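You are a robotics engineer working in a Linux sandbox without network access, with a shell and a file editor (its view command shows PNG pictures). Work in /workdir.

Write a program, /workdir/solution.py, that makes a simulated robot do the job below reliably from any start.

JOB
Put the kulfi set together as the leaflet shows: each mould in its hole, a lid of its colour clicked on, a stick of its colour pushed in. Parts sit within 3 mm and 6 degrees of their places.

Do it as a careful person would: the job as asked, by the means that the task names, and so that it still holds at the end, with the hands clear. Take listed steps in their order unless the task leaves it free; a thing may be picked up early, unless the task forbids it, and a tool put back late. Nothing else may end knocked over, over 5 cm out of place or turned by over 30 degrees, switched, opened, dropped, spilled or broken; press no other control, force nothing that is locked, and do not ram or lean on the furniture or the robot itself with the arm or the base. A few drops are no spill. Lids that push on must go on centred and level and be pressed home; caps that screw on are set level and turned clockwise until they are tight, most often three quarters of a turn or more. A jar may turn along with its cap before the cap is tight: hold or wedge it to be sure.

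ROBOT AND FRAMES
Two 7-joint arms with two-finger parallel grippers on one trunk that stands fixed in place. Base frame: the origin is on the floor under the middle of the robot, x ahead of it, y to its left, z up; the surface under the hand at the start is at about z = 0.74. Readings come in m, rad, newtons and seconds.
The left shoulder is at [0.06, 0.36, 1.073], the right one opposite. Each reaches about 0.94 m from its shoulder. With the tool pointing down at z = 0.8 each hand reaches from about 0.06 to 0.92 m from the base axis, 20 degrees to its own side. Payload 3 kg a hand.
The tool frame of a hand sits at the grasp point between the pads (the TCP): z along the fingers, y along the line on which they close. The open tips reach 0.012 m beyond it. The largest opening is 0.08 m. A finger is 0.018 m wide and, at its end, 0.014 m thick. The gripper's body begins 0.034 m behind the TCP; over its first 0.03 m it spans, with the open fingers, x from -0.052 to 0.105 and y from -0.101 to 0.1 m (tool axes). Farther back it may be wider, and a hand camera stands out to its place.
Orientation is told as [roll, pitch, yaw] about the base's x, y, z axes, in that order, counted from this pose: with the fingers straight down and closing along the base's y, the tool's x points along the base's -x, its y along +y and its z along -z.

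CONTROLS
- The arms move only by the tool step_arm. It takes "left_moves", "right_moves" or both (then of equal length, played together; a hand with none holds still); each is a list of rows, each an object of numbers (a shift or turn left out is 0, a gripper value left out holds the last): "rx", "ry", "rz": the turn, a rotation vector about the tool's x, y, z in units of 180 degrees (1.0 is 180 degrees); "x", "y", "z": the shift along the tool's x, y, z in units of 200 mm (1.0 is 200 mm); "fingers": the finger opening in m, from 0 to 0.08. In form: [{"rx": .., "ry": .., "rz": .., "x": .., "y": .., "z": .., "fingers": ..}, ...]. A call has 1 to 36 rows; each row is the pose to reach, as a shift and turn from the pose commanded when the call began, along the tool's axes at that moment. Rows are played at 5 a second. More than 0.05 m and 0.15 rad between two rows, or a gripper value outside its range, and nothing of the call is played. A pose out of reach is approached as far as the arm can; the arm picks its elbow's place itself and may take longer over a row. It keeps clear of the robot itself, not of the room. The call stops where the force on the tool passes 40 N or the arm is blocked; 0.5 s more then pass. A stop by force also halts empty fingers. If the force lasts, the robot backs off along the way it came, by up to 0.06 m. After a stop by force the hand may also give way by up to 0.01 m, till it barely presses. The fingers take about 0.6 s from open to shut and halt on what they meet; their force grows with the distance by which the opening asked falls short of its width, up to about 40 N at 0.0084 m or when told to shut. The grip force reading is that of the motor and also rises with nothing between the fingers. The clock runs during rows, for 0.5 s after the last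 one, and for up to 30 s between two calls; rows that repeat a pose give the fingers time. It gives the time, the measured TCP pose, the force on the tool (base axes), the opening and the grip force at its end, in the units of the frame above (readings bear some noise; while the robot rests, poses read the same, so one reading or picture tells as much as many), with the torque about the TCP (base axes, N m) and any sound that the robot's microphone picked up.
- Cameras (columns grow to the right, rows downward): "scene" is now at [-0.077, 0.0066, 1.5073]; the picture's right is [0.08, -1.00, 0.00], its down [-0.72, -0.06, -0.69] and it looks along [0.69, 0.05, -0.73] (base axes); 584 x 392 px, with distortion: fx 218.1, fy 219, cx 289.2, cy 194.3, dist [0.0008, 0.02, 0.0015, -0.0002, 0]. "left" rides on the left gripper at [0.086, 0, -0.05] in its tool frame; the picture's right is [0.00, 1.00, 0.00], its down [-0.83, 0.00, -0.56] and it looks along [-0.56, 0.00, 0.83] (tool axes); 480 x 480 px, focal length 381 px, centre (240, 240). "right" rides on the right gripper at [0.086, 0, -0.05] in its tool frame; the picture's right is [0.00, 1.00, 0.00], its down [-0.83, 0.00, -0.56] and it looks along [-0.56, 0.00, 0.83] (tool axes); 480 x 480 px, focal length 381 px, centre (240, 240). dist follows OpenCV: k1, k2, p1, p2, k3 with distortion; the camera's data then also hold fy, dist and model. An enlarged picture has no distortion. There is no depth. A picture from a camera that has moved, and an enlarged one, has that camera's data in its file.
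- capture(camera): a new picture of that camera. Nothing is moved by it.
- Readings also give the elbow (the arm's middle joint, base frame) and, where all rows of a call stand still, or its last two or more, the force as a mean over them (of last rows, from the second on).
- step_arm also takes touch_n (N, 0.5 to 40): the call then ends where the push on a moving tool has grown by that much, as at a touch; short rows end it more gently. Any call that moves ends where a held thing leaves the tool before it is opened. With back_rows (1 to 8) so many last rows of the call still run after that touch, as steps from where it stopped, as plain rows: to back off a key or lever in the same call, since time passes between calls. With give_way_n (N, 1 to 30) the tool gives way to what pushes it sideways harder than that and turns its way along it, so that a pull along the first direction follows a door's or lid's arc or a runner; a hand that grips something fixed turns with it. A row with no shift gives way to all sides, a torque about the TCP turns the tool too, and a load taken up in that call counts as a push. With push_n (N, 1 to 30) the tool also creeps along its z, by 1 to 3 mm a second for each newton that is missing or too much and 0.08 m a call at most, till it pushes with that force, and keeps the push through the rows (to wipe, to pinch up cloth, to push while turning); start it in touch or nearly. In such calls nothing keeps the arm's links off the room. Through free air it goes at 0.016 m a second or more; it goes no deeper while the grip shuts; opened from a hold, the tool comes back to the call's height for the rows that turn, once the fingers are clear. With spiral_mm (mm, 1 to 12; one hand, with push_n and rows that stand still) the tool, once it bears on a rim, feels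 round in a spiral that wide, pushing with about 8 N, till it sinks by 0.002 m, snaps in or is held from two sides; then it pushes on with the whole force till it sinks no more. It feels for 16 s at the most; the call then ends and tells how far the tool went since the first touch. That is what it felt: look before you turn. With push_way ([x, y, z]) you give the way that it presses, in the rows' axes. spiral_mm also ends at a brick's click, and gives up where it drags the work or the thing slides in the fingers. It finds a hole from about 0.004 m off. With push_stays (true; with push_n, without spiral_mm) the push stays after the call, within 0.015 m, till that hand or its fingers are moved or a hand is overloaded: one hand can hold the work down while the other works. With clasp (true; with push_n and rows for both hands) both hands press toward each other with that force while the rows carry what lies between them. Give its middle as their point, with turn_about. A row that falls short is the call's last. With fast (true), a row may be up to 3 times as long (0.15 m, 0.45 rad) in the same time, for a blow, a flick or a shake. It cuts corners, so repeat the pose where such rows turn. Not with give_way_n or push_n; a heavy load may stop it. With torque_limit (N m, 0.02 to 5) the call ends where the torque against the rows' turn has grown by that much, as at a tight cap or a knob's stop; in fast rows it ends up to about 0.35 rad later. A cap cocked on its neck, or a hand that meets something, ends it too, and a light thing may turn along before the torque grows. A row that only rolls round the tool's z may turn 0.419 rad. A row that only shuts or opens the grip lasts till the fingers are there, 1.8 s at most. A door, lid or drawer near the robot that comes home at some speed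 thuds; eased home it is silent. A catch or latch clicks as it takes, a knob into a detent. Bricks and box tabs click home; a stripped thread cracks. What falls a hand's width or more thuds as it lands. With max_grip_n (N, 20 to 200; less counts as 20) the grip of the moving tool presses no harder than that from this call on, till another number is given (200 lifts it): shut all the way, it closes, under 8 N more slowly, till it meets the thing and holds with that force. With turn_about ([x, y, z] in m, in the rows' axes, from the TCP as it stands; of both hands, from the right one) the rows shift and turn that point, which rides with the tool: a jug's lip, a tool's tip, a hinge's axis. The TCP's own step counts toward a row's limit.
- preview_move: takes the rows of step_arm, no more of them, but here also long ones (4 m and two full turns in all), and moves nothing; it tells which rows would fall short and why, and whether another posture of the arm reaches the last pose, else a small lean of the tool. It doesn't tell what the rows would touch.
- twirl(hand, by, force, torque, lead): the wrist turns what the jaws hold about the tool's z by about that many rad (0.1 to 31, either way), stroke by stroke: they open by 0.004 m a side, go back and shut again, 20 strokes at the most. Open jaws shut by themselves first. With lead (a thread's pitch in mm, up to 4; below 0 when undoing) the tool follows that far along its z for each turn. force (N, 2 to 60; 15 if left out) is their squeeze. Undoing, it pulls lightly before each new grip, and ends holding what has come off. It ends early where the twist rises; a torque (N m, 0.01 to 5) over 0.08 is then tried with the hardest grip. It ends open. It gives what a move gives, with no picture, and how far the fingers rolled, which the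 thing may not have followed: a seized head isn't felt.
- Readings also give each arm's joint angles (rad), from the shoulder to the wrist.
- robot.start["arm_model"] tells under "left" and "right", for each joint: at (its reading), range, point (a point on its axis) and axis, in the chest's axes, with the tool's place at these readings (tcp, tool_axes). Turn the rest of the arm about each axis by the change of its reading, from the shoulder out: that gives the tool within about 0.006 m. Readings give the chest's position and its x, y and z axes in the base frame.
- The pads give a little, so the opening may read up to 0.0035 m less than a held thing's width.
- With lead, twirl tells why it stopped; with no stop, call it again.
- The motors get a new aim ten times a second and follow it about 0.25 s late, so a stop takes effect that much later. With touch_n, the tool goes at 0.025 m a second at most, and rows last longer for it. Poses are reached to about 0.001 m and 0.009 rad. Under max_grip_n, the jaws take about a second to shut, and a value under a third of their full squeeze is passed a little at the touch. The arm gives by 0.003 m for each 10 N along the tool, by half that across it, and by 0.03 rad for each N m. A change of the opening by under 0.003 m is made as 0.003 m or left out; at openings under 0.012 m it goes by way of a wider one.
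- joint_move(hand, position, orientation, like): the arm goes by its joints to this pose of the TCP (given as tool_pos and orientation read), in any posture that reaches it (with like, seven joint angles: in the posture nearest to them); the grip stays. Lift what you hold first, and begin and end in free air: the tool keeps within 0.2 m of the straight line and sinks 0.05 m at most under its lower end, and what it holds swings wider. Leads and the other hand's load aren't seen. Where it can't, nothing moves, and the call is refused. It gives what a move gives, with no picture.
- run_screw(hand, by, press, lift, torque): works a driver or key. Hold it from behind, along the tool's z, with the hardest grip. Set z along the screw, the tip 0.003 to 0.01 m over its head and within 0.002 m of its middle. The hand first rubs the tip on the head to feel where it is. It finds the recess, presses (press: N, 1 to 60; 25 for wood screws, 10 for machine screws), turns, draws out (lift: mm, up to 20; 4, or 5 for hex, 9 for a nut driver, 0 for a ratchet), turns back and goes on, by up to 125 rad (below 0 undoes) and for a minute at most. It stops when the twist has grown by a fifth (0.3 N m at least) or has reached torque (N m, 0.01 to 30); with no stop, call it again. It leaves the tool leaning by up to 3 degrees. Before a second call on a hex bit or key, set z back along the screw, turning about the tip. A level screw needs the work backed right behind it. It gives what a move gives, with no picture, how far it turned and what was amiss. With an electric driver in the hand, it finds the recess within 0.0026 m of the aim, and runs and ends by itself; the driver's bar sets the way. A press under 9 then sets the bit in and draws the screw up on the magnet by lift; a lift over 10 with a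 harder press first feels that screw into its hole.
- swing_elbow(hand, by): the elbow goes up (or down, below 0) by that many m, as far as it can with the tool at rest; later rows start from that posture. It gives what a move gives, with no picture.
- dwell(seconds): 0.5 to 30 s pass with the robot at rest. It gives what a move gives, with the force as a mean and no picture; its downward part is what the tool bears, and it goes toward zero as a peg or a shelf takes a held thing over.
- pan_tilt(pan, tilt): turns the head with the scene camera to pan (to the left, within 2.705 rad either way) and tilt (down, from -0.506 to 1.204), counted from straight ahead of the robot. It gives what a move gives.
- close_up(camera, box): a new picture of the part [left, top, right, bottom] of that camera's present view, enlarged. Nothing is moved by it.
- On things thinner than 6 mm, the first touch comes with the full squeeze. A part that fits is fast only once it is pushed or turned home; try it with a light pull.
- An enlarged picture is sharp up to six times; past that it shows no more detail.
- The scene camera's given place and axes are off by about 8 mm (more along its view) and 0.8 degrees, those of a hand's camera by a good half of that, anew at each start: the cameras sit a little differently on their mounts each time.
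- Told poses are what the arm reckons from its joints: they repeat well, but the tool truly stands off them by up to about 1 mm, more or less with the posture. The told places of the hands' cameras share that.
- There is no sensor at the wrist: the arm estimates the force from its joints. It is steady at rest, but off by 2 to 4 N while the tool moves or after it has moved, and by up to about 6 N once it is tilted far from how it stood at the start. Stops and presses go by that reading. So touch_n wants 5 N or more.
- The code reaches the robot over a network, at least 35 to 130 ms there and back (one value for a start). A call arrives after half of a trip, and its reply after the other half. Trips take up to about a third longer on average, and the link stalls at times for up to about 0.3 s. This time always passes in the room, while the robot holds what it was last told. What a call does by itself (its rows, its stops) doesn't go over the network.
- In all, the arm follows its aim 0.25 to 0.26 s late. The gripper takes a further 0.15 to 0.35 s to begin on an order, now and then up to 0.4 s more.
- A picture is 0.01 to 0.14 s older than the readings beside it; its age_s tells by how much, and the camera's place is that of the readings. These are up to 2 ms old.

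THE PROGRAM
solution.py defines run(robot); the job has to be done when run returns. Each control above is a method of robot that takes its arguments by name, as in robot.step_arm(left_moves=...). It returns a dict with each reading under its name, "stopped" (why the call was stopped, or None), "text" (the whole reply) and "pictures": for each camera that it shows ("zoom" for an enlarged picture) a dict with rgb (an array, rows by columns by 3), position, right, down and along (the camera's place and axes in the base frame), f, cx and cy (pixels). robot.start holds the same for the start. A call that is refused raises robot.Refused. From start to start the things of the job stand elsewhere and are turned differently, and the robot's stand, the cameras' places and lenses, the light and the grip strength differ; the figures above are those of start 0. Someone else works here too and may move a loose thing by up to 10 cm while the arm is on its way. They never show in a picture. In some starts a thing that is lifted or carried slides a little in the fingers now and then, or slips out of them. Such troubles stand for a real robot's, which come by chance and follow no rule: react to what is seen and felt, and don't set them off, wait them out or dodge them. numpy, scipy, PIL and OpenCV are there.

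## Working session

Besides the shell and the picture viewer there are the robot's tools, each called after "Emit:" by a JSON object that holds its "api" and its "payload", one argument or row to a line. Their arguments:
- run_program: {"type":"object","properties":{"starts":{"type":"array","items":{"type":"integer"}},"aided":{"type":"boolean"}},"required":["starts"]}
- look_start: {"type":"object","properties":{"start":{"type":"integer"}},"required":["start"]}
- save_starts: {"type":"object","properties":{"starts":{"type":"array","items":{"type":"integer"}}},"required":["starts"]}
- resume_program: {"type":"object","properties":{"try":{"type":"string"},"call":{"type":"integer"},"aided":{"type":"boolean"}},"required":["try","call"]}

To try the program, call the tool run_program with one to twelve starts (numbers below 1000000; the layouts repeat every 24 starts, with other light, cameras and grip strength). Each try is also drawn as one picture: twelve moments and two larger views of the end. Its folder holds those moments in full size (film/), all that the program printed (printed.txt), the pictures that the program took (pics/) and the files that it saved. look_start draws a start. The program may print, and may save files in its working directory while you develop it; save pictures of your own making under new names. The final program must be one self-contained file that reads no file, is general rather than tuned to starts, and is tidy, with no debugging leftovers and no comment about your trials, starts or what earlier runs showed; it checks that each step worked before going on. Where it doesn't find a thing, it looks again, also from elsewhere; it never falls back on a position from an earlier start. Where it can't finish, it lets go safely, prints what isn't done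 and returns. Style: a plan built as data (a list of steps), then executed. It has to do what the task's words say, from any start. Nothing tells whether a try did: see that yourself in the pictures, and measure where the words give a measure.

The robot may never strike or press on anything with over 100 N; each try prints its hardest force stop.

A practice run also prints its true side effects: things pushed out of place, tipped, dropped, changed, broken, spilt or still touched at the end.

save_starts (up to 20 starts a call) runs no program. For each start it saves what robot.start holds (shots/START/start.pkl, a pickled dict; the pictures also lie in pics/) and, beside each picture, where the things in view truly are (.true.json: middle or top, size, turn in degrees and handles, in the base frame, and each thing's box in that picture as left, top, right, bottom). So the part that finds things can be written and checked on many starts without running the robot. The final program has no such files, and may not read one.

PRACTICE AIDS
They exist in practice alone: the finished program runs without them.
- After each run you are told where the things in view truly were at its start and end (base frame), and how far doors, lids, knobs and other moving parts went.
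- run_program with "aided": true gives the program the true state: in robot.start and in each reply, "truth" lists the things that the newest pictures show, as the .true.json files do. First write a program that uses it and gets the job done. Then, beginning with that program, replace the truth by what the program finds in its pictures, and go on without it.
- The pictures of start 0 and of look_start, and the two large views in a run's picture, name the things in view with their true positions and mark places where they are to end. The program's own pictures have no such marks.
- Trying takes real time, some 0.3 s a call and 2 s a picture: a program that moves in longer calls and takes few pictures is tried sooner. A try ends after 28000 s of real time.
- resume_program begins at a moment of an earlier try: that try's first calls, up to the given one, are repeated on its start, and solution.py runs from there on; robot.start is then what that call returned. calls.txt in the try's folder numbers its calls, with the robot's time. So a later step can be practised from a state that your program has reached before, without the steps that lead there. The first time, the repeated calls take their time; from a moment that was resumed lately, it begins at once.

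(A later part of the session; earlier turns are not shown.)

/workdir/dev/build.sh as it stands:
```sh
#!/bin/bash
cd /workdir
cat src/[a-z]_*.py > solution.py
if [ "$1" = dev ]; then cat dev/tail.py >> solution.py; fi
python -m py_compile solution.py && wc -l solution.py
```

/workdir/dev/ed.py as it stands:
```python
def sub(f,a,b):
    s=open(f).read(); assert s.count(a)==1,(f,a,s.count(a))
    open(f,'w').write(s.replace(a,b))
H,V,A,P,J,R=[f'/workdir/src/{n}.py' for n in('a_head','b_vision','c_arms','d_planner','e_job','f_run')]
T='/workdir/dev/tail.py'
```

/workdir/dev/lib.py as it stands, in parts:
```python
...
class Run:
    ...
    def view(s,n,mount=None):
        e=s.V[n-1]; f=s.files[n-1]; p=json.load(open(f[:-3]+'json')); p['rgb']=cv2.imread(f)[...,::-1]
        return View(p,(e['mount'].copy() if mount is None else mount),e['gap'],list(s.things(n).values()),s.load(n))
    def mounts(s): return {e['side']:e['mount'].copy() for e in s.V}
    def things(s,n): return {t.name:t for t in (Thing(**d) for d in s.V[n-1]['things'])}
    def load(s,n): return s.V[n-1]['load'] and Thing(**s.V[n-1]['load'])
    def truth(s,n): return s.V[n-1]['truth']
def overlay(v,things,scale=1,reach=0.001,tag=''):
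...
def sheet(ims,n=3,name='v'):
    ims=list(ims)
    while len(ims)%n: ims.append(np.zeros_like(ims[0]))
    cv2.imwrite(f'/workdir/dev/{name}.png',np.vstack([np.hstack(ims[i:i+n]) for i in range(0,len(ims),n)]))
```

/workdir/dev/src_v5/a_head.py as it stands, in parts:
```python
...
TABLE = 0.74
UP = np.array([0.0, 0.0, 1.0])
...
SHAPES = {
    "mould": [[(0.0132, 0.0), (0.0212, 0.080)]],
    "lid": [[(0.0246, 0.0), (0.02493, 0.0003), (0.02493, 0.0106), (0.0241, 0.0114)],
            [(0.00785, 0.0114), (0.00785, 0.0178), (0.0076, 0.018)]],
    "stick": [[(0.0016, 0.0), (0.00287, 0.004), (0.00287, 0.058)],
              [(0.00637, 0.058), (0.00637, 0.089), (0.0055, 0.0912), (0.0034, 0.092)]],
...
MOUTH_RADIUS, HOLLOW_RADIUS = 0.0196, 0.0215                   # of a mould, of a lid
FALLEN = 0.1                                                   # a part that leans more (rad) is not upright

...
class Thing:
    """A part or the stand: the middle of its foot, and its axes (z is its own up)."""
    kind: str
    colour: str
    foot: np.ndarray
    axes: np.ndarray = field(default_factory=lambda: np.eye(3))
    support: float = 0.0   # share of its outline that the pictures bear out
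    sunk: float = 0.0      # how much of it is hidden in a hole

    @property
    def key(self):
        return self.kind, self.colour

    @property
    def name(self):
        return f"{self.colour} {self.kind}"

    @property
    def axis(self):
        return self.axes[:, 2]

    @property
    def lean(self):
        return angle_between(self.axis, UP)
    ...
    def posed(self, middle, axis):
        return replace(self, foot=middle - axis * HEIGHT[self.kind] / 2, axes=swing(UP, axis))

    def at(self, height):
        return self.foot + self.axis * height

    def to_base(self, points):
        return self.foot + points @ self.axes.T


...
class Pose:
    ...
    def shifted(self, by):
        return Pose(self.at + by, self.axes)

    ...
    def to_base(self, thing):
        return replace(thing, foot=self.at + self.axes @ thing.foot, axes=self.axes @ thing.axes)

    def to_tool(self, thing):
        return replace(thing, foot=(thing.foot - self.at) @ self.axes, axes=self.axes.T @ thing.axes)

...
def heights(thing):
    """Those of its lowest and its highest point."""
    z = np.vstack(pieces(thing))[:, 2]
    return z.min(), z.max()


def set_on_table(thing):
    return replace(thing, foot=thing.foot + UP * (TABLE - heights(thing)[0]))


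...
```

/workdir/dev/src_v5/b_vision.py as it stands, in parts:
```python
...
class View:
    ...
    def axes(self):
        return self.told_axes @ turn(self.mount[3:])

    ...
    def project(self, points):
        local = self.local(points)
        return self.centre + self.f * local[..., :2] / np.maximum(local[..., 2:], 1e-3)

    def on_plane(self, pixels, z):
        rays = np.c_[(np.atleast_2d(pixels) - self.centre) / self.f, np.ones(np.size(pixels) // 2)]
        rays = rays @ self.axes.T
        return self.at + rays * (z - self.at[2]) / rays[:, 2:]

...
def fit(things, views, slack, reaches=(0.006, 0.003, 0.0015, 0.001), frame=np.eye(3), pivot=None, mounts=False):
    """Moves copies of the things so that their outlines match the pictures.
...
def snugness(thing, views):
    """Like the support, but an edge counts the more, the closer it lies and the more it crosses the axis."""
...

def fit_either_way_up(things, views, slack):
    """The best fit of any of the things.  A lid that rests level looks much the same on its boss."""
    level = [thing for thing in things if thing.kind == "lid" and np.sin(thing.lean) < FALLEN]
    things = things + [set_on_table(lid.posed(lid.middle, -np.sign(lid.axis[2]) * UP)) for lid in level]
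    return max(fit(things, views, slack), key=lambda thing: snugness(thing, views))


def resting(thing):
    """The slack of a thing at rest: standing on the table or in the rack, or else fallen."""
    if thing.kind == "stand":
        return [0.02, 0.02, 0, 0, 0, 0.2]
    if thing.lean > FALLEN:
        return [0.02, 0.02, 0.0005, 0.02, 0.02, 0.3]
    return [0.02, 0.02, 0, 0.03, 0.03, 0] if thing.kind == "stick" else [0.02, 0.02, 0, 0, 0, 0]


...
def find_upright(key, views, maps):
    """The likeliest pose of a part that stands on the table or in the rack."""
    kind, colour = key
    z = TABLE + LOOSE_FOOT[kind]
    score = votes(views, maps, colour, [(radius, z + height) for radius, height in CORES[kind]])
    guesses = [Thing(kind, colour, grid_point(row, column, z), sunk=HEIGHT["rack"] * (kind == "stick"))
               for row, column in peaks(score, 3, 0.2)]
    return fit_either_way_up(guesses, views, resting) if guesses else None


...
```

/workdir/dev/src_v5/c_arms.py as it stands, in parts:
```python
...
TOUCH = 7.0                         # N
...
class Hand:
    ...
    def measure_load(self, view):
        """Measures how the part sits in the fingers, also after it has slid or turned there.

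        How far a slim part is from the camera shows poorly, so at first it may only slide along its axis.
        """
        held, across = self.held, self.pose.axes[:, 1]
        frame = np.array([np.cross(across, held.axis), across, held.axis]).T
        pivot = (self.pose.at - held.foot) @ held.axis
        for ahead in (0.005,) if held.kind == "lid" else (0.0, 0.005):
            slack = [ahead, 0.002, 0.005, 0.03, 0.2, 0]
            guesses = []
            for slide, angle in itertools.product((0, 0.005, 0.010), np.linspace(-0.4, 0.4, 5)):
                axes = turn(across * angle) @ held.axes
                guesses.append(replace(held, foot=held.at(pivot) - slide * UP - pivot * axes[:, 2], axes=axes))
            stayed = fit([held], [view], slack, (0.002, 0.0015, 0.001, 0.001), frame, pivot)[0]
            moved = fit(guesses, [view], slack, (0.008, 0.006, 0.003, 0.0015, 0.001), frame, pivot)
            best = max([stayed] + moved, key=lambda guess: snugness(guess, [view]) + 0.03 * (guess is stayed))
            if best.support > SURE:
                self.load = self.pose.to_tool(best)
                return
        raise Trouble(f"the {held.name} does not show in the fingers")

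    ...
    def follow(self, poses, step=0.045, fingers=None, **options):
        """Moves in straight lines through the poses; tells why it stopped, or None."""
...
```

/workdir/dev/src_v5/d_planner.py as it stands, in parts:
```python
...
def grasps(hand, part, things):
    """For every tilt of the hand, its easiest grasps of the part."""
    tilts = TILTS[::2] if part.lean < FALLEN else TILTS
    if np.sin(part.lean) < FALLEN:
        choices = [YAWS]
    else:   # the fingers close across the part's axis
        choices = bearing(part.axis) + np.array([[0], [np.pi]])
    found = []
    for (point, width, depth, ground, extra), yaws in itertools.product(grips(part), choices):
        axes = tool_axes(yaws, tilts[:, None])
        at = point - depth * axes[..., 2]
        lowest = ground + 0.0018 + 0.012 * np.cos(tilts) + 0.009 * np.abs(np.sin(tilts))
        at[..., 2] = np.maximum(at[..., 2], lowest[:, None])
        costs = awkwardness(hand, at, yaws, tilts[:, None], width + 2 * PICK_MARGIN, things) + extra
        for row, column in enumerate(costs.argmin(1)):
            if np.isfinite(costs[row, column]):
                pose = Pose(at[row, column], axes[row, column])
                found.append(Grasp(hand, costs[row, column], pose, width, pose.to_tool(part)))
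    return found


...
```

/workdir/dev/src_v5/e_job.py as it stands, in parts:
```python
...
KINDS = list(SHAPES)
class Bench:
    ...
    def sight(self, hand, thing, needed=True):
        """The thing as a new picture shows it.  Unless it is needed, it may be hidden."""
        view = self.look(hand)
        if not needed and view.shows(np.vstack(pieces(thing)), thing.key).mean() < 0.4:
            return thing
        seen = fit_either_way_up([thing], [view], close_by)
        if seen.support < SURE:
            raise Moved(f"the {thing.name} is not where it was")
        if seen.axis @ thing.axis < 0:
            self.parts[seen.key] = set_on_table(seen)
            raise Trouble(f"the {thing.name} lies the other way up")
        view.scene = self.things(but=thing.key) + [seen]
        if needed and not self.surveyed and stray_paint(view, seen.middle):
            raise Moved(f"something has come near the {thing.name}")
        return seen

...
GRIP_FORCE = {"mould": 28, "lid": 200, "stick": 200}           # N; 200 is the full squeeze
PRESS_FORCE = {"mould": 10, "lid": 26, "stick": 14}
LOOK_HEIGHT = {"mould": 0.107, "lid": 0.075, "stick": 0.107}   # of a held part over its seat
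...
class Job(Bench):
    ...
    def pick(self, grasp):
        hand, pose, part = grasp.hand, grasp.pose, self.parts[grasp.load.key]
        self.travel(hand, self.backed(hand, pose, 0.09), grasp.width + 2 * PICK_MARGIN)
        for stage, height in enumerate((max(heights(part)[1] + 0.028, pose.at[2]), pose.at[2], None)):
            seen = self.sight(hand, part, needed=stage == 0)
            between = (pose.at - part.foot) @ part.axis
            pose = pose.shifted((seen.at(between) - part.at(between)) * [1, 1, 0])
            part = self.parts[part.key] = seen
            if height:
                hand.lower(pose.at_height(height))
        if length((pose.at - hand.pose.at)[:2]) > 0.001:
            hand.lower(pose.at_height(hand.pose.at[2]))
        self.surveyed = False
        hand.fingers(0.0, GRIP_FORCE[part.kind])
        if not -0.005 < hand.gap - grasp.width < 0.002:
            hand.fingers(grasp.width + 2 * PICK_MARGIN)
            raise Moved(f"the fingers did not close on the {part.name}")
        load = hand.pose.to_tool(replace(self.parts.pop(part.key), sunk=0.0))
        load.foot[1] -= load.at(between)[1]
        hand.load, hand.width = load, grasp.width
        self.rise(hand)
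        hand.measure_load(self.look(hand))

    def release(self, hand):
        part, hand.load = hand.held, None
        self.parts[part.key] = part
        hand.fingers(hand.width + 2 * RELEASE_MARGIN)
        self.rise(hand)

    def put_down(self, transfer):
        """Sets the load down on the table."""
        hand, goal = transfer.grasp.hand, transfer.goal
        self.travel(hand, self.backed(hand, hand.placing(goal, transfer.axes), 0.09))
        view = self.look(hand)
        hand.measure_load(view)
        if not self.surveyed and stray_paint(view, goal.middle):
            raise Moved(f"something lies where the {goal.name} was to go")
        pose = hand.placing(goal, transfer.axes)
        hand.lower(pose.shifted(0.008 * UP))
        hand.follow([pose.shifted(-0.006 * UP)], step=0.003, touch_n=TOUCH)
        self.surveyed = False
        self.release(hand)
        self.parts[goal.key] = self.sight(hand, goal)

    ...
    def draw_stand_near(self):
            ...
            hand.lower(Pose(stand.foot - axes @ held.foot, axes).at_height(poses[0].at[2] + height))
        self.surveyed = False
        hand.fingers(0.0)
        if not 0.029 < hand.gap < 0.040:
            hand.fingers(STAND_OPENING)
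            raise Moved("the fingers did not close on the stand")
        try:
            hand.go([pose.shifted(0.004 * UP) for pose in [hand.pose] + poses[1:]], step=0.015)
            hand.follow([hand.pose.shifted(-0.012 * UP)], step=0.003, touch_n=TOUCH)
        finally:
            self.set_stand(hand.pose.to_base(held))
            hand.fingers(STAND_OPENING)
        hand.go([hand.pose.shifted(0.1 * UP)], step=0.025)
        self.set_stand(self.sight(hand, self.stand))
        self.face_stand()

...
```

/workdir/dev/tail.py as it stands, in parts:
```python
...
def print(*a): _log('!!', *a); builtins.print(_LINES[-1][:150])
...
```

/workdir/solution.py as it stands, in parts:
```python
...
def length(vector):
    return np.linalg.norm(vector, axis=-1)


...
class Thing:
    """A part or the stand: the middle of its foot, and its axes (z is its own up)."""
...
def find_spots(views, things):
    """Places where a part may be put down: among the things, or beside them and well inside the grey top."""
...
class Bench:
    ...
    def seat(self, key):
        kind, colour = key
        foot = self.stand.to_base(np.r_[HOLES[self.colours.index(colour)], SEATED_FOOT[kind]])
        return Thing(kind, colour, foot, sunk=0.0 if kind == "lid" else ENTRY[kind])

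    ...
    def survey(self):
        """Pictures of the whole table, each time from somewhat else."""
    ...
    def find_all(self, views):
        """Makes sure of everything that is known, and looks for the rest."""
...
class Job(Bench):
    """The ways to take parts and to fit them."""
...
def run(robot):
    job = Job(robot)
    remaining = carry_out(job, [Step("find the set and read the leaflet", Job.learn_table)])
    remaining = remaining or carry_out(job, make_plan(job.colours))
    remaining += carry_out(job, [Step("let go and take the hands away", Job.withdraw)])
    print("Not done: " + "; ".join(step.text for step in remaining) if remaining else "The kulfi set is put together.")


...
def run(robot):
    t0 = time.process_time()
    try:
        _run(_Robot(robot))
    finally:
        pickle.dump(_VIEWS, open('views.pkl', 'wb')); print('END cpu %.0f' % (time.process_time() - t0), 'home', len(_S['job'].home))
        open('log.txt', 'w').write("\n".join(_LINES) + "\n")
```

```bash
cd /workdir && (python3 dev/t31.py mould 021_start1[1-4] 022_start2 023 > /tmp/a.txt 2>&1 &  sleep 3; python3 - <<'EOF'
exec(open('/workdir/dev/ed.py').read())
sub(H,'''"mould": [[(0.0132, 0.0), (0.0212, 0.080)]],''','''"mould": [[(0.0132, 0.0), (0.01375, 0.0006), (0.0216, 0.0793), (0.0212, 0.080)]],''')
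EOF
python3 dev/t37.py 021 022 023 2>/dev/null; python3 dev/t31.py mould 021_start1[1-4] 022_start2 023; wait; echo OLD; cat /tmp/a.txt)
```

```text
91
radius excess by height [ 0.2   0.2   0.2   0.17  0.09  0.09  0.11  0.16  0.21 -0.29 -0.16] 
 [0.1  0.09 0.07 0.12 0.13 0.1  0.09 0.08 0.07 0.09 0.22]
-60 -8 2 [-35.1    0.39   0.35   0.01  -1.6 ] [0.13 0.13 0.18 0.12 0.02] [  nan   nan   nan   nan   nan   nan   nan   nan   nan -0.12   nan]
-8 3 66 [ 0.02 -0.27 -0.25  0.03 -0.38] [0.15 0.23 0.29 0.28 0.8 ] [ 0.19  0.2   0.2   0.17  0.09  0.09  0.11  0.15  0.21 -0.29   nan]
3 12 16 [ 7.2  -0.1  -0.28  0.11 -0.23] [2.47 0.24 0.31 0.51 1.11] [ 0.21  0.19  0.18  0.06  0.1   0.07  0.12  0.17  0.22 -0.26   nan]
12 18 3 [14.99  0.04 -0.47  0.32  0.11] [0.06 0.19 0.71 1.   0.91] [ 0.14  0.15  0.18  0.18  0.07 -0.    0.1   0.14  0.18 -0.3    nan]
18 60 4 [23.82 -0.03 -0.69  0.41  0.34] [2.03 0.3  0.34 1.12 0.55] [ 0.16  0.18  0.22  0.1   0.09  0.09  0.15  0.16  0.19 -0.18 -0.16]
021_start11 30 green mould jumps [6.5 0.2] snug 0.71
021_start11 37 yellow mould jumps [2.3 0.7] snug 0.76
021_start11 44 red mould jumps [2.5 0.1] snug 0.74
021_start11 51 purple mould jumps [2.3 0.1] snug 0.74
021_start11 58 pink mould jumps [2.6 0. ] snug 0.75
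021_start11 65 blue mould jumps [2.3 0. ] snug 0.74
021_start12 43 yellow mould jumps [2.6 0.1] snug 0.66
021_start12 50 red mould jumps [2.4 1. ] snug 0.68
021_start12 57 purple mould jumps [1.5 1.9] snug 0.75
021_start12 71 blue mould jumps [2.3 0.4] snug 0.68
021_start14 30 green mould jumps [2.8 0.3] snug 0.80
021_start14 37 yellow mould jumps [2.3 1.5] snug 0.75
021_start14 44 red mould jumps [1.7 2.2] snug 0.79
021_start14 51 purple mould jumps [5.4 2. ] snug 0.77
021_start14 58 pink mould jumps [2.5 1.3] snug 0.72
021_start14 65 blue mould jumps [2.4 0.2] snug 0.75
022_start20 85 blue mould jumps [2.3 0.4] snug 0.71
022_start22 70 red mould slide 6.5 turn 3 err [3.6 0.7 2. ] snug 0.72 vs 0.68
022_start22 84 pink mould jumps [3.  0.2] snug 0.70
022_start22 91 blue mould jumps [2.8 0.1] snug 0.72
022_start23 34 green mould jumps [5.9 1.6] snug 0.53
022_start23 41 yellow mould jumps [7.1 0.6] snug 0.80
022_start23 48 red mould jumps [2.8 0.6] snug 0.73
022_start23 55 purple mould jumps [2.5 0.1] snug 0.72
022_start23 62 pink mould jumps [2.2 1.8] snug 0.73
022_start23 69 blue mould jumps [2.4 0.7] snug 0.70
023_start20 38 green mould jumps [4.5 0.3] snug 0.69
023_start20 58 yellow mould jumps [4.5 0.4] snug 0.72
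023_start20 65 red mould jumps [4.2 2.8] snug 0.73
023_start20 65 red mould slide 0.0 turn 10 err [-1.6  2.2 -1. ] snug 0.70 vs 0.73
023_start20 79 pink mould jumps [4.6 0.1] snug 0.70
023_start20 86 blue mould jumps [4.3 1.5] snug 0.73
023_start21 87 yellow mould jumps [0.7 1.6] snug 0.77
023_start21 101 purple mould jumps [2.1 1.6] snug 0.70
023_start21 108 pink mould jumps [ 6.5 10.8] snug 0.57
023_start21 122 pink mould jumps [5.  2.3] snug 0.63
023_start21 129 blue mould jumps [4.3 4.1] snug 0.60
023_start21 129 blue mould slide 1.3 turn 10 err [-3.9 -1.3 -0.8] snug 0.53 vs 0.60
mould 32 median [0.1 0.3 0.1] snug pct [57.6 66.4 71.9 77.2] jump rms [3.  1.8]
OLD
022_start23 34 green mould jumps [2.1 0.2] snug 0.76
023_start20 38 green mould jumps [2.3 0.1] snug 0.82
023_start20 58 yellow mould jumps [2.1 0.2] snug 0.71
023_start20 79 pink mould jumps [2.1 0.8] snug 0.79
023_start21 94 red mould jumps [0.7 1.8] snug 0.79
023_start21 108 pink mould jumps [ 6.  10.7] snug 0.58
023_start21 122 pink mould jumps [4.  0.2] snug 0.78
023_start21 129 blue mould jumps [3.9 0.1] snug 0.55
mould 32 median [0. 0. 0.] snug pct [58.8 70.2 79.4 85.1] jump rms [1.4 1.5]
```

```bash
cd /workdir && cat > dev/t39.py <<'EOF'
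# whole pick replay for moulds under several shapes
exec(open('/workdir/dev/lib.py').read())
class FH: held=Hand.held
C=[]
for d in sorted(sum([glob.glob(f'/workdir/runs/{a}*') for a in sys.argv[2:]],[])):
    r=Run(os.path.basename(d))
    for n in range(20,len(r.V)-5):
        L=r.load(n+3)
        if not r.load(n+2) and L and L.kind=='mould' and r.load(n+4) and L.name in r.things(n) and r.things(n)[L.name].lean<0.1:
            C.append((r,n,L,[r.view(n+k) for k in range(5)]))
shapes={'old':[(0.0132,0.0),(0.0212,0.080)],'new':[(0.0132, 0.0), (0.01375, 0.0006), (0.0216, 0.0793), (0.0212, 0.080)],
 'mid':[(0.0131, 0.0), (0.01385, 0.0008), (0.02165, 0.0790), (0.0210, 0.080)]}
for tag in sys.argv[1].split(','):
    SHAPES['mould']=[shapes[tag]]; E=[]
    for r,n,L,V in C:
        t=r.things(n)[L.name]
        for v in V[:3]: t=fit([t],[v],close_by)[0]
        h=FH(); h.load=V[2].tool.to_tool(t); h.load.foot[1]-=h.load.at(0.072)[1]; l0=h.load; e=[]
        for v in V[3:]:
            h.pose=v.tool; v.held=h.held; Hand.measure_load(h,v); e+=[*((h.load.foot-l0.foot)[[0,2]]*1e3),np.degrees(h.load.axis[0]-l0.axis[0]),snugness(h.held,[v])]
        E.append(e)
    E=np.array(E); print(tag,len(E),np.median(E,0),'\n    ',np.percentile(np.abs(E),85,axis=0),flush=True)
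EOF
python3 dev/t39.py old,mid 021_start1[1-4] 022_start2 023 & python3 dev/t39.py new 021_start1[1-4] 022_start2 023; wait
```

```text
old 55 [-1.49 -0.22  1.19  0.74 -1.43 -0.2   1.09  0.75] 
     [2.52 1.41 2.05 0.79 2.69 1.61 2.   0.82]
new 55 [-2.37 -0.48  1.9   0.7  -1.87 -0.38  1.38  0.71] 
     [3.93 2.1  3.2  0.75 3.81 2.39 3.05 0.75]
mid 55 [-2.57 -0.57  2.07  0.71 -2.45 -0.55  1.93  0.72] 
     [3.85 2.13 3.19 0.75 3.63 2.29 2.91 0.77]
```

```bash
cd /workdir && cat > /tmp/t.py <<'EOF'
exec(open('/workdir/dev/lib.py').read())
r=Run('023_start20'); ims=[]
for n in (36,56,77):
    u=r.view(n); v=r.view(n+1); L=r.load(n+1); t=fit([r.things(n)[L.name]],[u],close_by)[0]
    l=u.tool.to_tool(t); l.foot[1]-=l.at(0.072)[1]
    ims+=[overlay(u,[t],2,tag='free')[40:760,240:720],overlay(v,[v.tool.to_base(l)],2,tag='held')[40:760,240:720]]
sheet(ims,3)
EOF
python3 /tmp/t.py
```

```text
(no output)
```

View /workdir/dev/v.png

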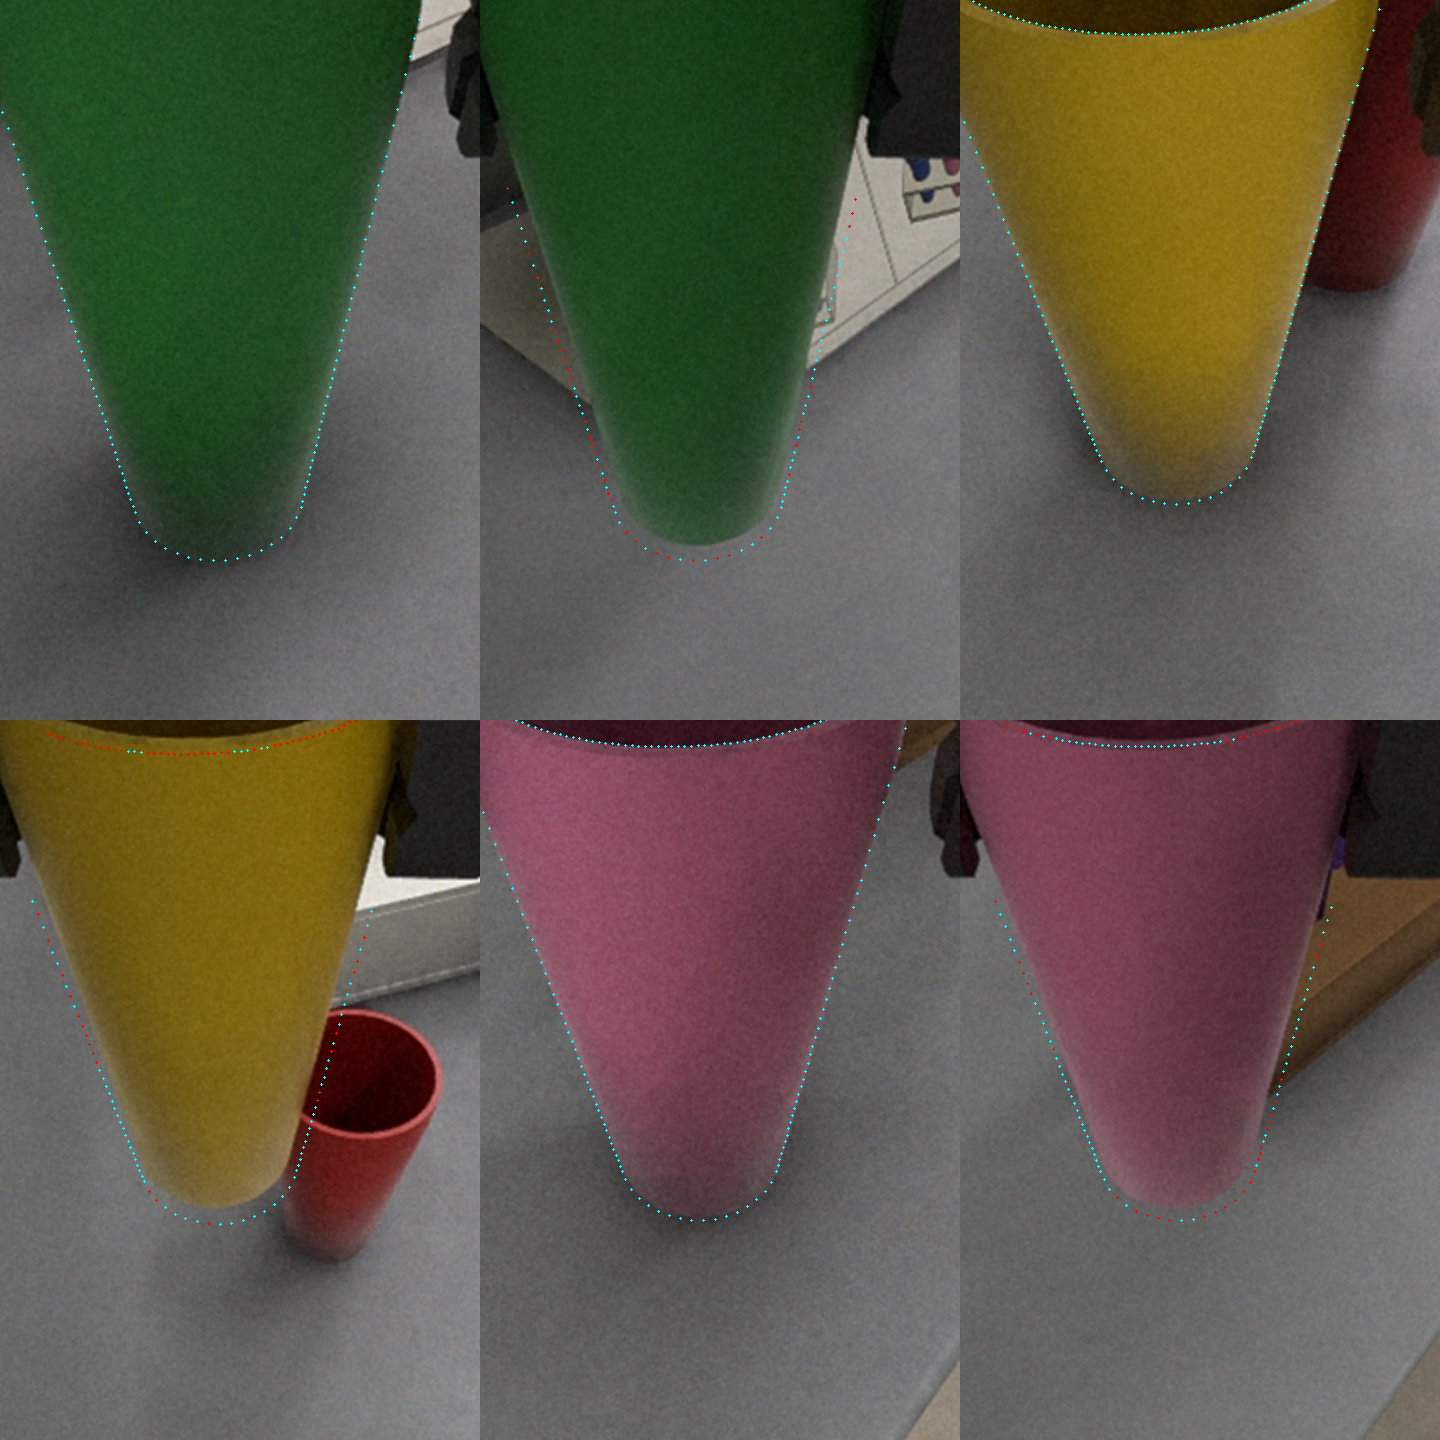

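```bash
cd /workdir && cat > /tmp/t.py <<'EOF'
exec(open('/workdir/dev/lib.py').read())
for kind in KINDS:
  for d in sorted(sum([glob.glob(f'/workdir/runs/{a}*') for a in ('021_start1[124]','022_start2[23]','023')],[])):
    r=Run(os.path.basename(d)); E=[]
    for n in range(20,len(r.V)-5):
        L=r.load(n+1)
        if not r.load(n) and L and L.kind==kind and L.name in r.truth(n) and L.name in r.truth(n+1):
            m=[(np.array(r.truth(k)[L.name]['centre'])-v.tool.at)@v.tool.axes*1e3 for k in (n,n+1) for v in [r.view(k)]]
            E.append(np.r_[m[0],m[1]-m[0],np.degrees(L.axis[0]),r.V[n]['gap']*1e3]); t=r.truth(n+1)[L.name]
    E=np.array(E); k=np.abs(E[:,6])<3
    if k.any(): print(kind,d[-11:],k.sum(),E[k].mean(0),E[k].std(0)[3:6])
print(t)
EOF
python3 /tmp/t.py
```

```text
mould 021_start11 2 [-0.29  0.33 32.1  -0.16  0.6   0.08  0.37 39.2 ] [0.56 0.33 0.18]
mould 021_start12 5 [-1.25 -0.62 31.88  0.32 -0.32  0.39 -0.01 39.5 ] [0.63 0.35 0.6 ]
mould 021_start14 4 [-1.29  0.89 31.84 -0.47  0.05  0.11 -0.14 39.35] [0.45 0.19 0.5 ]
mould 022_start22 4 [-0.61  0.52 31.98 -0.24  0.28  0.43  0.08 39.15] [0.52 0.41 0.45]
mould 022_start23 4 [ 0.12  0.44 32.12  0.26 -0.25  0.3   0.1  39.12] [0.33 0.99 0.13]
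mould 023_start20 5 [-1.05  0.1  31.98 -1.81  0.21  0.23  0.05 39.36] [0.87 0.47 0.3 ]
mould 023_start21 2 [ 0.64  1.13 31.82  0.46 -0.64  0.67 -0.07 39.3 ] [0.08 0.46 0.35]
lid 021_start12 2 [-0.25 -0.66  4.97 -0.16  0.14 -0.36  0.05 48.15] [0.08 0.1  0.25]
lid 021_start14 2 [-0.83  1.41  5.13 -0.32 -0.65 -0.4  -0.21 48.25] [0.64 0.3  0.19]
lid 022_start22 3 [-0.35  0.96  4.87  0.35  0.19 -0.31 -0.03 48.7 ] [0.49 0.29 0.3 ]
lid 023_start20 1 [-1.18 -0.7   4.6  -0.26  0.84  0.38  0.33 48.4 ] [0. 0. 0.]
lid 023_start21 6 [ 0.96  0.97  4.74  0.11  0.   -0.14  0.09 49.  ] [0.48 0.48 0.41]
stick 021_start11 5 [-0.1   1.09 29.98  0.17 -0.73 -0.07 -0.56 12.1 ] [0.29 0.79 0.11]
stick 021_start12 6 [ 0.16  0.53 29.95  0.01 -1.07 -0.18 -1.07 12.08] [0.39 0.41 0.39]
stick 021_start14 6 [-0.68  1.36 29.99  0.36 -0.06 -0.21 -0.93 12.23] [0.77 0.52 0.38]
stick 022_start22 6 [-0.32  0.72 30.44  0.22  0.32  0.14 -0.71 12.25] [0.62 1.25 0.22]
stick 022_start23 5 [ 0.91  0.77 29.9   0.11 -0.37  0.13 -0.88 12.04] [0.42 0.46 0.16]
stick 023_start20 6 [-0.4   1.59 29.78  0.03 -0.81  0.11 -0.74 12.4 ] [0.78 0.54 0.39]
stick 023_start21 6 [ 1.54  0.21 30.13 -0.15  0.23 -0.04 -0.91 12.2 ] [0.83 0.75 0.42]
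{'name': 'blue stick', 'centre': [0.609, 0.234, 0.939], 'size': [0.013, 0.013, 0.092], 'yaw': -90.0, 'tilt': 2, 'foot_top_z': [0.892, 0.985]}
```

```bash
cd /workdir && python3 - <<'EOF'
exec(open('/workdir/dev/ed.py').read())
sub(H,'''    sunk: float = 0.0      # how much of it is hidden in a hole
''','''    sunk: float = 0.0      # how much of it is hidden in a hole
    girth: float = 1.0     # the share of its width that a grip leaves it
''')
sub(H,"return self.foot + points @ self.axes.T","return self.foot + points * [self.girth, self.girth, 1] @ self.axes.T")
sub('/workdir/dev/t39.py',"for tag in sys.argv[1].split(','):\n    SHAPES['mould']=[shapes[tag]]; E=[]","for tag in sys.argv[1].split(','):\n    E=[]")
sub('/workdir/dev/t39.py',"h.load=V[2].tool.to_tool(t);","h.load=V[2].tool.to_tool(replace(t,girth=float(tag)));")
EOF
python3 dev/t39.py 0.95,0.97 021_start1[1-4] 022_start2 023 & python3 dev/t39.py 0.96,0.94 021_start1[1-4] 022_start2 023; wait
```

```text
0.95 55 [-0.    0.61  0.04  0.86 -0.02  0.6   0.01  0.85] 
     [1.45 1.09 1.16 0.91 1.58 1.11 1.24 0.91]
0.96 55 [-0.34  0.42  0.29  0.86 -0.33  0.41  0.27  0.86] 
     [1.1  1.15 0.97 0.92 1.27 1.22 1.03 0.92]
0.97 55 [-0.5   0.25  0.4   0.86 -0.48  0.26  0.39  0.86] 
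     [1.82 1.23 1.86 0.88 1.78 1.4  1.63 0.88]
0.94 55 [ 0.25  0.79 -0.18  0.82  0.25  0.7  -0.2   0.81] 
     [1.81 1.14 1.46 0.87 1.93 1.19 1.52 0.87]
```

```bash
cd /workdir && sed -e "s/L.kind=='mould'/L.kind=='lid' and r.V[n+2]['gap']>0.04/" -e "s/h.load.at(0.072)/h.load.at(0.008)/" dev/t39.py > dev/t40.py && (python3 dev/t40.py 1.0,0.98 021_start1[1-4] 022_start2 023 & python3 dev/t40.py 0.99,1.01 021_start1[1-4] 022_start2 023; wait)
```

```text
0.99 63 [ 0.68 -0.56 -0.29  0.85  0.65 -0.51 -0.3   0.84] 
     [0.9  0.77 0.6  0.88 0.85 0.78 0.58 0.87]
1.0 63 [ 0.02 -0.14 -0.26  0.84 -0.01 -0.09 -0.32  0.84] 
     [0.41 0.42 0.56 0.87 0.36 0.4  0.58 0.87]
1.01 63 [-0.67  0.28 -0.28  0.83 -0.69  0.33 -0.33  0.84] 
     [1.   0.53 0.58 0.86 1.05 0.56 0.61 0.86]
0.98 63 [ 1.29 -0.96 -0.23  0.84  1.27 -0.89 -0.24  0.83] 
     [1.52 1.17 0.62 0.87 1.47 1.15 0.6  0.86]
```

```bash
cd /workdir && python3 - <<'EOF'
exec(open('/workdir/dev/ed.py').read())
sub(V,'''def fit_either_way_up(things, views, slack):
    """The best fit of any of the things.  A lid that rests level looks much the same on its boss."""
    level = [thing for thing in things if thing.kind == "lid" and np.sin(thing.lean) < FALLEN]
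    things = things + [set_on_table(lid.posed(lid.middle, -np.sign(lid.axis[2]) * UP)) for lid in level]
    return max(fit(things, views, slack), key=lambda thing: snugness(thing, views))
''','''def fit_either_way_up(thing, view):
    """The thing in a close picture.  From afar, a lid on the table looks much the same on its boss."""
    seen = fit([thing], [view], close_by)[0]
    if thing.kind != "lid" or not thing.level or heights(thing)[0] > TABLE + 0.005:
        return seen
    flipped = set_on_table(thing.posed(thing.middle, -np.sign(thing.axis[2]) * UP))
    flipped = fit([flipped], [view], close_by)[0]
    return flipped if snugness(flipped, [view]) > snugness(seen, [view]) + 0.05 else seen
''')
sub(V,"    return fit_either_way_up(guesses, views, resting) if guesses else None","    return max(fit(guesses, views, resting), key=lambda guess: guess.support) if guesses else None")
sub(V,"    if thing.lean > FALLEN:\n        return [0.02, 0.02, 0.0005","    if not thing.level:\n        return [0.02, 0.02, 0.0005")
sub(H,'''    @property
    def yaw(self):''','''    @property
    def level(self):
        """Whether it stands, on either end."""
        return np.sin(self.lean) < FALLEN

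    @property
    def yaw(self):''')
sub(P,"    if np.sin(part.lean) < FALLEN:","    if part.level:")
sub(J,"fit_either_way_up([thing], [view], close_by)","fit_either_way_up(thing, view)")
sub(A,"                self.load = self.pose.to_tool(best)\n","                self.load, view.held = self.pose.to_tool(best), best\n")
sub(J,"replace(self.parts.pop(part.key), sunk=0.0))","replace(self.parts.pop(part.key), sunk=0.0, girth=GIRTH[part.kind]))")
sub(J,"        part, hand.load = hand.held, None\n","        part, hand.load = replace(hand.held, girth=1.0), None\n")
sub(J,'''PRESS_FORCE = {''','''GIRTH = {"mould": 0.96, "lid": 1.0, "stick": 1.0}              # the thin moulds give in that grip
PRESS_FORCE = {''')
sub(J,"hand.follow([pose.shifted(-0.006 * UP)], step=0.003, touch_n=TOUCH)","hand.follow([pose.shifted(-0.006 * UP)], step=0.0012, touch_n=TOUCH)")
sub(J,"hand.follow([hand.pose.shifted(-0.012 * UP)], step=0.003, touch_n=TOUCH)","hand.follow([hand.pose.shifted(-0.012 * UP)], step=0.0015, touch_n=TOUCH)")
EOF
cat > dev/t34.py <<'EOF'
exec(open('/workdir/dev/lib.py').read())
def both(t,v):
    a,b=fit([t],[v],close_by)[0],fit([set_on_table(t.posed(t.middle,-np.sign(t.axis[2])*UP))],[v],close_by)[0]
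    return snugness(a,[v])-snugness(b,[v])
r=Run('022_start20'); b=r.things(143)['blue lid']
print([both(b,r.view(n)) for n in (143,144,145)])
r=Run('023_start21'); print(both(r.things(25)['red lid'],r.view(25)),both(r.things(42)['yellow lid'],r.view(42)))
N=[]
for d in sorted(sum([glob.glob(f'/workdir/runs/{a}*') for a in sys.argv[1:]],[])):
    r=Run(os.path.basename(d))
    for n in range(20,len(r.V)-3):
        L=r.load(n+3)
        if not r.load(n+2) and L and L.kind=='lid' and L.name in r.things(n):
            N.append([both(r.things(m)[L.name],r.view(m)) for m in (n,n+1,n+2)])
            if min(N[-1])<0.1: print(d[-11:],n,L.name,np.array(N[-1]))
print(np.sort(N,0)[:6],len(N))
EOF
python3 dev/t34.py 021 022 023
```

```text
[np.float64(-0.04984338462619908), np.float64(-0.16400087526651724), np.float64(-0.1920698370031103)]
-0.27238128421765306 -0.33035024911754196
022_start20 143 blue lid [-0.05  0.22  0.09]
[[-0.05  0.22  0.09]
 [ 0.2   0.29  0.12]
 [ 0.24  0.3   0.34]
 [ 0.26  0.3   0.37]
 [ 0.31  0.3   0.37]
 [ 0.31  0.3   0.4 ]] 104
```

```bash
cd /workdir && python3 - <<'EOF'
exec(open('/workdir/dev/ed.py').read())
sub(V,'''    flipped = fit([flipped], [view], close_by)[0]
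''','''    plate = flipped.at(PLATE)
    flipped.foot += view.on_plane(view.project(seen.at(PLATE)), plate[2])[0] - plate
    flipped = fit([flipped], [view], close_by)[0]
''')
sub(H,"FALLEN = 0.1 ","PLATE = 0.0057                                                 # the middle of a lid's plate, over its foot\nFALLEN = 0.1 ")
sub('/workdir/dev/t34.py',"""    a,b=fit([t],[v],close_by)[0],fit([set_on_table(t.posed(t.middle,-np.sign(t.axis[2])*UP))],[v],close_by)[0]
""","""    a=fit([t],[v],close_by)[0]; b=set_on_table(t.posed(t.middle,-np.sign(t.axis[2])*UP)); p=b.at(PLATE); b.foot+=v.on_plane(v.project(a.at(PLATE)),p[2])[0]-p; b=fit([b],[v],close_by)[0]
    LAST[:]=[v,a,b]
""")
sub('/workdir/dev/t34.py',"def both","LAST=[]; ims=[]\ndef both")
sub('/workdir/dev/t34.py',"r=Run('023_start21')","for n in (143,144,145):\n    both(r.things(n)['blue lid'],r.view(n)); v,a,c=LAST; ims+=[overlay(v,[x],1,tag='%.2f z%.1f'%(snugness(x,[v]),heights(x)[0]*1e3)) for x in (a,c)]\nsheet(ims[::2]+ims[1::2],3)\nr=Run('023_start21')")
EOF
python3 dev/t34.py 021 022 023
```

```text
[np.float64(-0.05026024467161594), np.float64(-0.16415623129902063), np.float64(-0.18263116830282938)]
-0.2724428729850261 -0.3302964772593976
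022_start20 143 blue lid [-0.05  0.22  0.09]
[[-0.05  0.22  0.09]
 [ 0.2   0.28  0.12]
 [ 0.24  0.28  0.25]
 [ 0.26  0.3   0.25]
 [ 0.31  0.3   0.26]
 [ 0.31  0.3   0.27]] 104
```

View /workdir/dev/v.png

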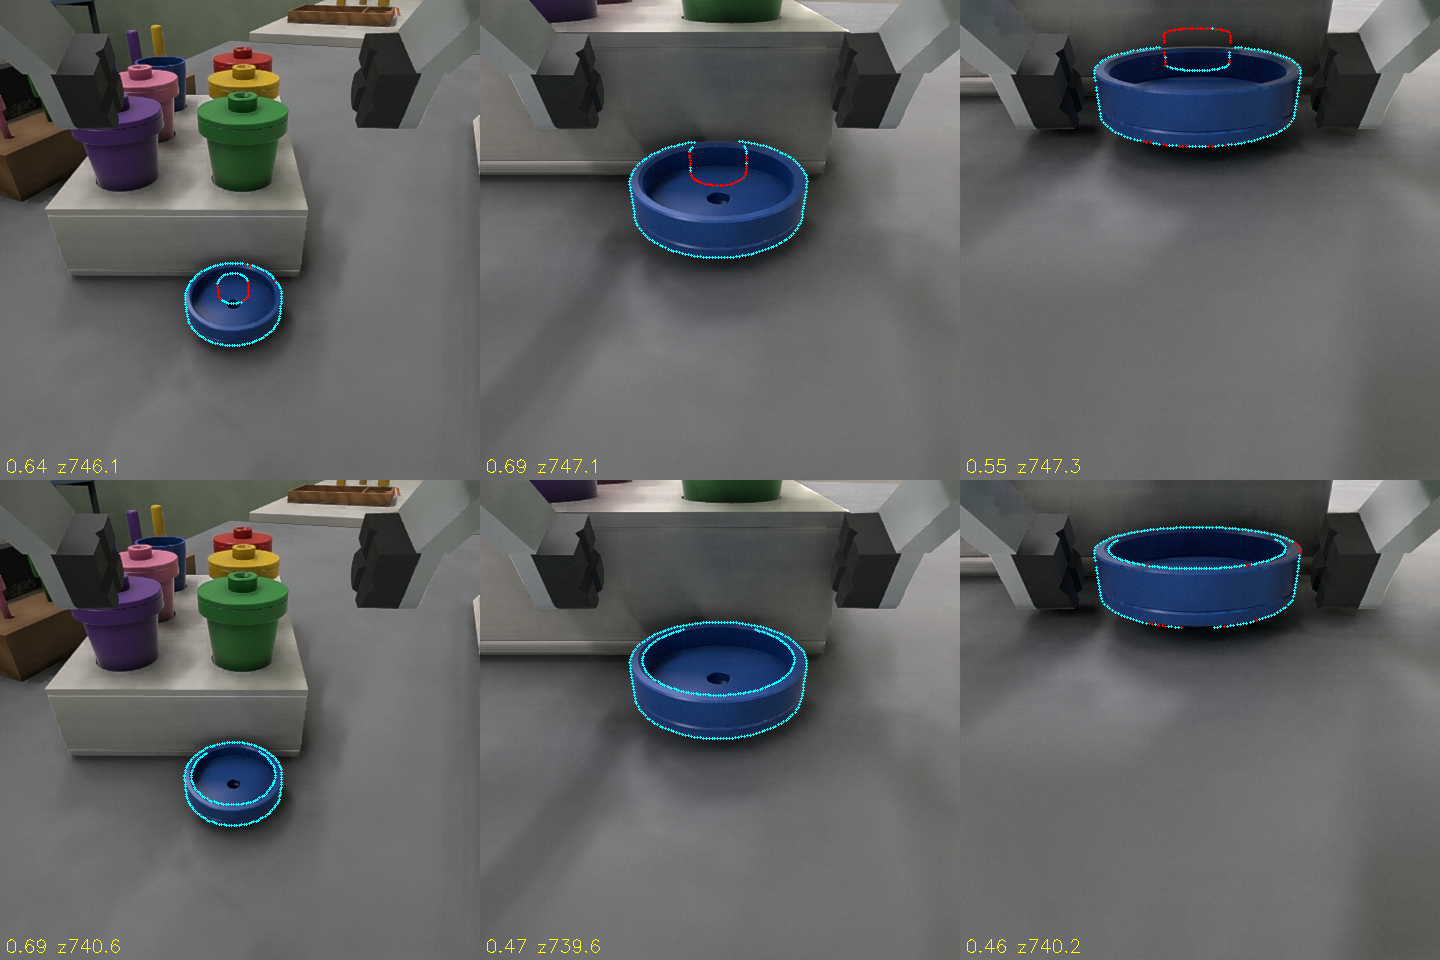

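```bash
cd /workdir && python3 - <<'EOF'
exec(open('/workdir/dev/ed.py').read())
s=open(V).read(); a=s.index('def fit_either_way_up'); b=s.index('def resting')
s=s[:a]+'''def fit_either_way_up(thing, view):
    """The thing in a close picture.  From afar, a lid on the table looks much the same on its boss."""
    if thing.kind != "lid" or not thing.level or heights(thing)[0] > TABLE + 0.012:
        return fit([thing], [view], close_by)[0]
    flipped = set_on_table(thing.posed(thing.middle, -np.sign(thing.axis[2]) * UP))
    return max(fit([thing, flipped], [view], close_by),
               key=lambda lid: snugness(lid, [view]) - 50 * abs(heights(lid)[0] - TABLE))


'''+s[b:]
open(V,'w').write(s)
sub(H,"PLATE = 0.0057                                                 # the middle of a lid's plate, over its foot\n","")
sub('/workdir/dev/t34.py'," p=b.at(PLATE); b.foot+=v.on_plane(v.project(a.at(PLATE)),p[2])[0]-p;","")
sub('/workdir/dev/t34.py',"return snugness(a,[v])-snugness(b,[v])","return snugness(a,[v])-snugness(b,[v])-50*(abs(heights(a)[0]-TABLE)-abs(heights(b)[0]-TABLE))")
EOF
python3 dev/t34.py 021 022 023; dev/build.sh dev; sed -n 345,356p runs/022_start20/calls.txt
```

```text
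[np.float64(-0.3260433199259637), np.float64(-0.35039716748222977), np.float64(-0.2839019839395428)]
-0.5606196253346339 -0.496752833222705
022_start20 143 blue lid [-0.33 -0.11 -0.27]
[[-0.33 -0.11 -0.27]
 [ 0.38  0.32  0.12]
 [ 0.48  0.35  0.43]
 [ 0.49  0.39  0.46]
 [ 0.49  0.41  0.47]
 [ 0.5   0.42  0.47]] 104
1866 solution.py
345 567.8 s step_arm
346 567.9 s capture
347 569.7 s step_arm
348 571.4 s step_arm
349 571.5 s capture
350 573.8 s step_arm
351 577.4 s step_arm
352 577.6 s capture
353 580.0 s step_arm
354 580.8 s step_arm
355 581.7 s step_arm
356 584.2 s step_arm
```

```bash
cd /workdir && cat dev/build.sh && cat > dev/resume.py <<'EOF'
# dev build that takes over the knowledge of RUN at picture N:  resume.py RUN N [extra.py]
exec(open('/workdir/dev/lib.py').read())
import base64,subprocess
r=Run(sys.argv[1]); n=int(sys.argv[2]); M=r.mounts()
n0=next(e['n'] for e in r.V if np.any(e['mount']))
far=[r.view(e['n'],M[e['side']]) for e in r.V[:n0]]; T=list(r.things(n).values())
T0=[Thing(**t) for t in pickle.load(open(r.dir+'/things.pkl','rb'))]
state=dict(things=[vars(t) for t in T],mounts=M,spots=find_spots([v for v in far if v.at[2]>1.19],T0))
subprocess.run(['/workdir/dev/build.sh','dev'])
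open('/workdir/solution.py','a').write('''
import base64
_STATE = pickle.loads(base64.b64decode(%r))
def _restore(j):
    T = [Thing(**t) for t in _STATE['things']]
    j.stand, j.rack, j.leaflet = T[:3]; j.parts = {t.key: t for t in T[3:]}; j.spots = _STATE['spots']
    j.colours = ['red', 'yellow', 'green', 'blue', 'pink', 'purple']
    j.home = {k for k, t in j.parts.items() if length(t.foot - j.seat(k).foot) < 0.003}
    for h in j.hands: h.mount[:] = _STATE['mounts'][h.side]
    _extra(j)
    j.find_all(j.survey())
def _extra(j): pass
Job.learn_table = _restore
if any(t['kind'] == 'mould' and t['sunk'] for t in _STATE['things']):
    Job.draw_stand_near = Job.clear_stand = lambda j: None
''' % base64.b64encode(pickle.dumps(state)) + (open(sys.argv[3]).read() if sys.argv[3:] else ''))
EOF
python3 dev/resume.py 022_start20 128
```

```text
#!/bin/bash
cd /workdir
cat src/[a-z]_*.py > solution.py
if [ "$1" = dev ]; then cat dev/tail.py >> solution.py; fi
python -m py_compile solution.py && wc -l solution.py
1866 solution.py
```

Emit:
{"api": "resume_program", "payload": {
  "try": "022_start20",
  "call": 350,
  "aided": true
}}

```text
start 20: the program ran to its end; ended at 925 s after 204 calls; force stops 0; side effects: none; picture: runs/024_start20/film.png
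truly, at the start (base frame, m): kulfi stand middle [0.742, 0.069, 0.765], turned 160.0 degrees; red mould middle [0.688, 0.232, 0.78], turned 34.0 degrees; red stick middle [0.548, 0.08, 0.791], turned -95.0 degrees; yellow mould middle [0.655, 0.312, 0.78], turned -161.0 degrees; yellow stick middle [0.559, 0.214, 0.791], turned -95.0 degrees; green mould middle [0.851, 0.351, 0.78], turned 137.0 degrees; green stick middle [0.544, 0.035, 0.791], turned -95.0 degrees; blue mould middle [0.62, 0.46, 0.78], turned 83.0 degrees; blue stick middle [0.552, 0.124, 0.791], turned -95.0 degrees; pink mould middle [0.489, 0.323, 0.78], turned 179.0 degrees; pink stick middle [0.541, -0.01, 0.791], turned -95.0 degrees; purple mould middle [0.459, 0.185, 0.78], turned -148.0 degrees; purple stick middle [0.555, 0.169, 0.791], turned -95.0 degrees; red lid middle [0.834, -0.202, 0.749], turned -151.0 degrees; yellow lid middle [0.81, -0.11, 0.749], turned 137.0 degrees; green lid middle [0.5, -0.199, 0.749], turned 172.0 degrees
truly, at the end (base frame, m): kulfi stand middle [0.697, 0.024, 0.765], turned 110.0 degrees; red mould middle [0.706, 0.101, 0.788], turned 25.0 degrees; red stick middle [0.706, 0.102, 0.826], turned -84.0 degrees; yellow mould middle [0.73, 0.036, 0.788], turned 179.0 degrees; yellow stick middle [0.731, 0.036, 0.826], turned -105.0 degrees; green mould middle [0.753, -0.03, 0.788], turned 139.0 degrees; green stick middle [0.754, -0.029, 0.826], turned -105.0 degrees; blue mould middle [0.64, 0.078, 0.788], turned 80.0 degrees; blue stick middle [0.64, 0.078, 0.826], turned -95.0 degrees; pink mould middle [0.664, 0.012, 0.788], turned 118.0 degrees; pink stick middle [0.664, 0.012, 0.826], turned -94.0 degrees; purple mould middle [0.688, -0.053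, 0.788], turned 155.0 degrees; purple stick middle [0.688, -0.054, 0.826], turned -104.0 degrees; red lid middle [0.706, 0.101, 0.829], turned -123.0 degrees; yellow lid middle [0.73, 0.036, 0.829], turned 99.0 degrees; green lid middle [0.753, -0.03, 0.829], turned 175.0 degrees
[624s p13] !! fit the blue lid: the blue lid lies the other way up
[925s p77] !! The kulfi set is put together.
[925s p77] !! END cpu 42 home 18
```

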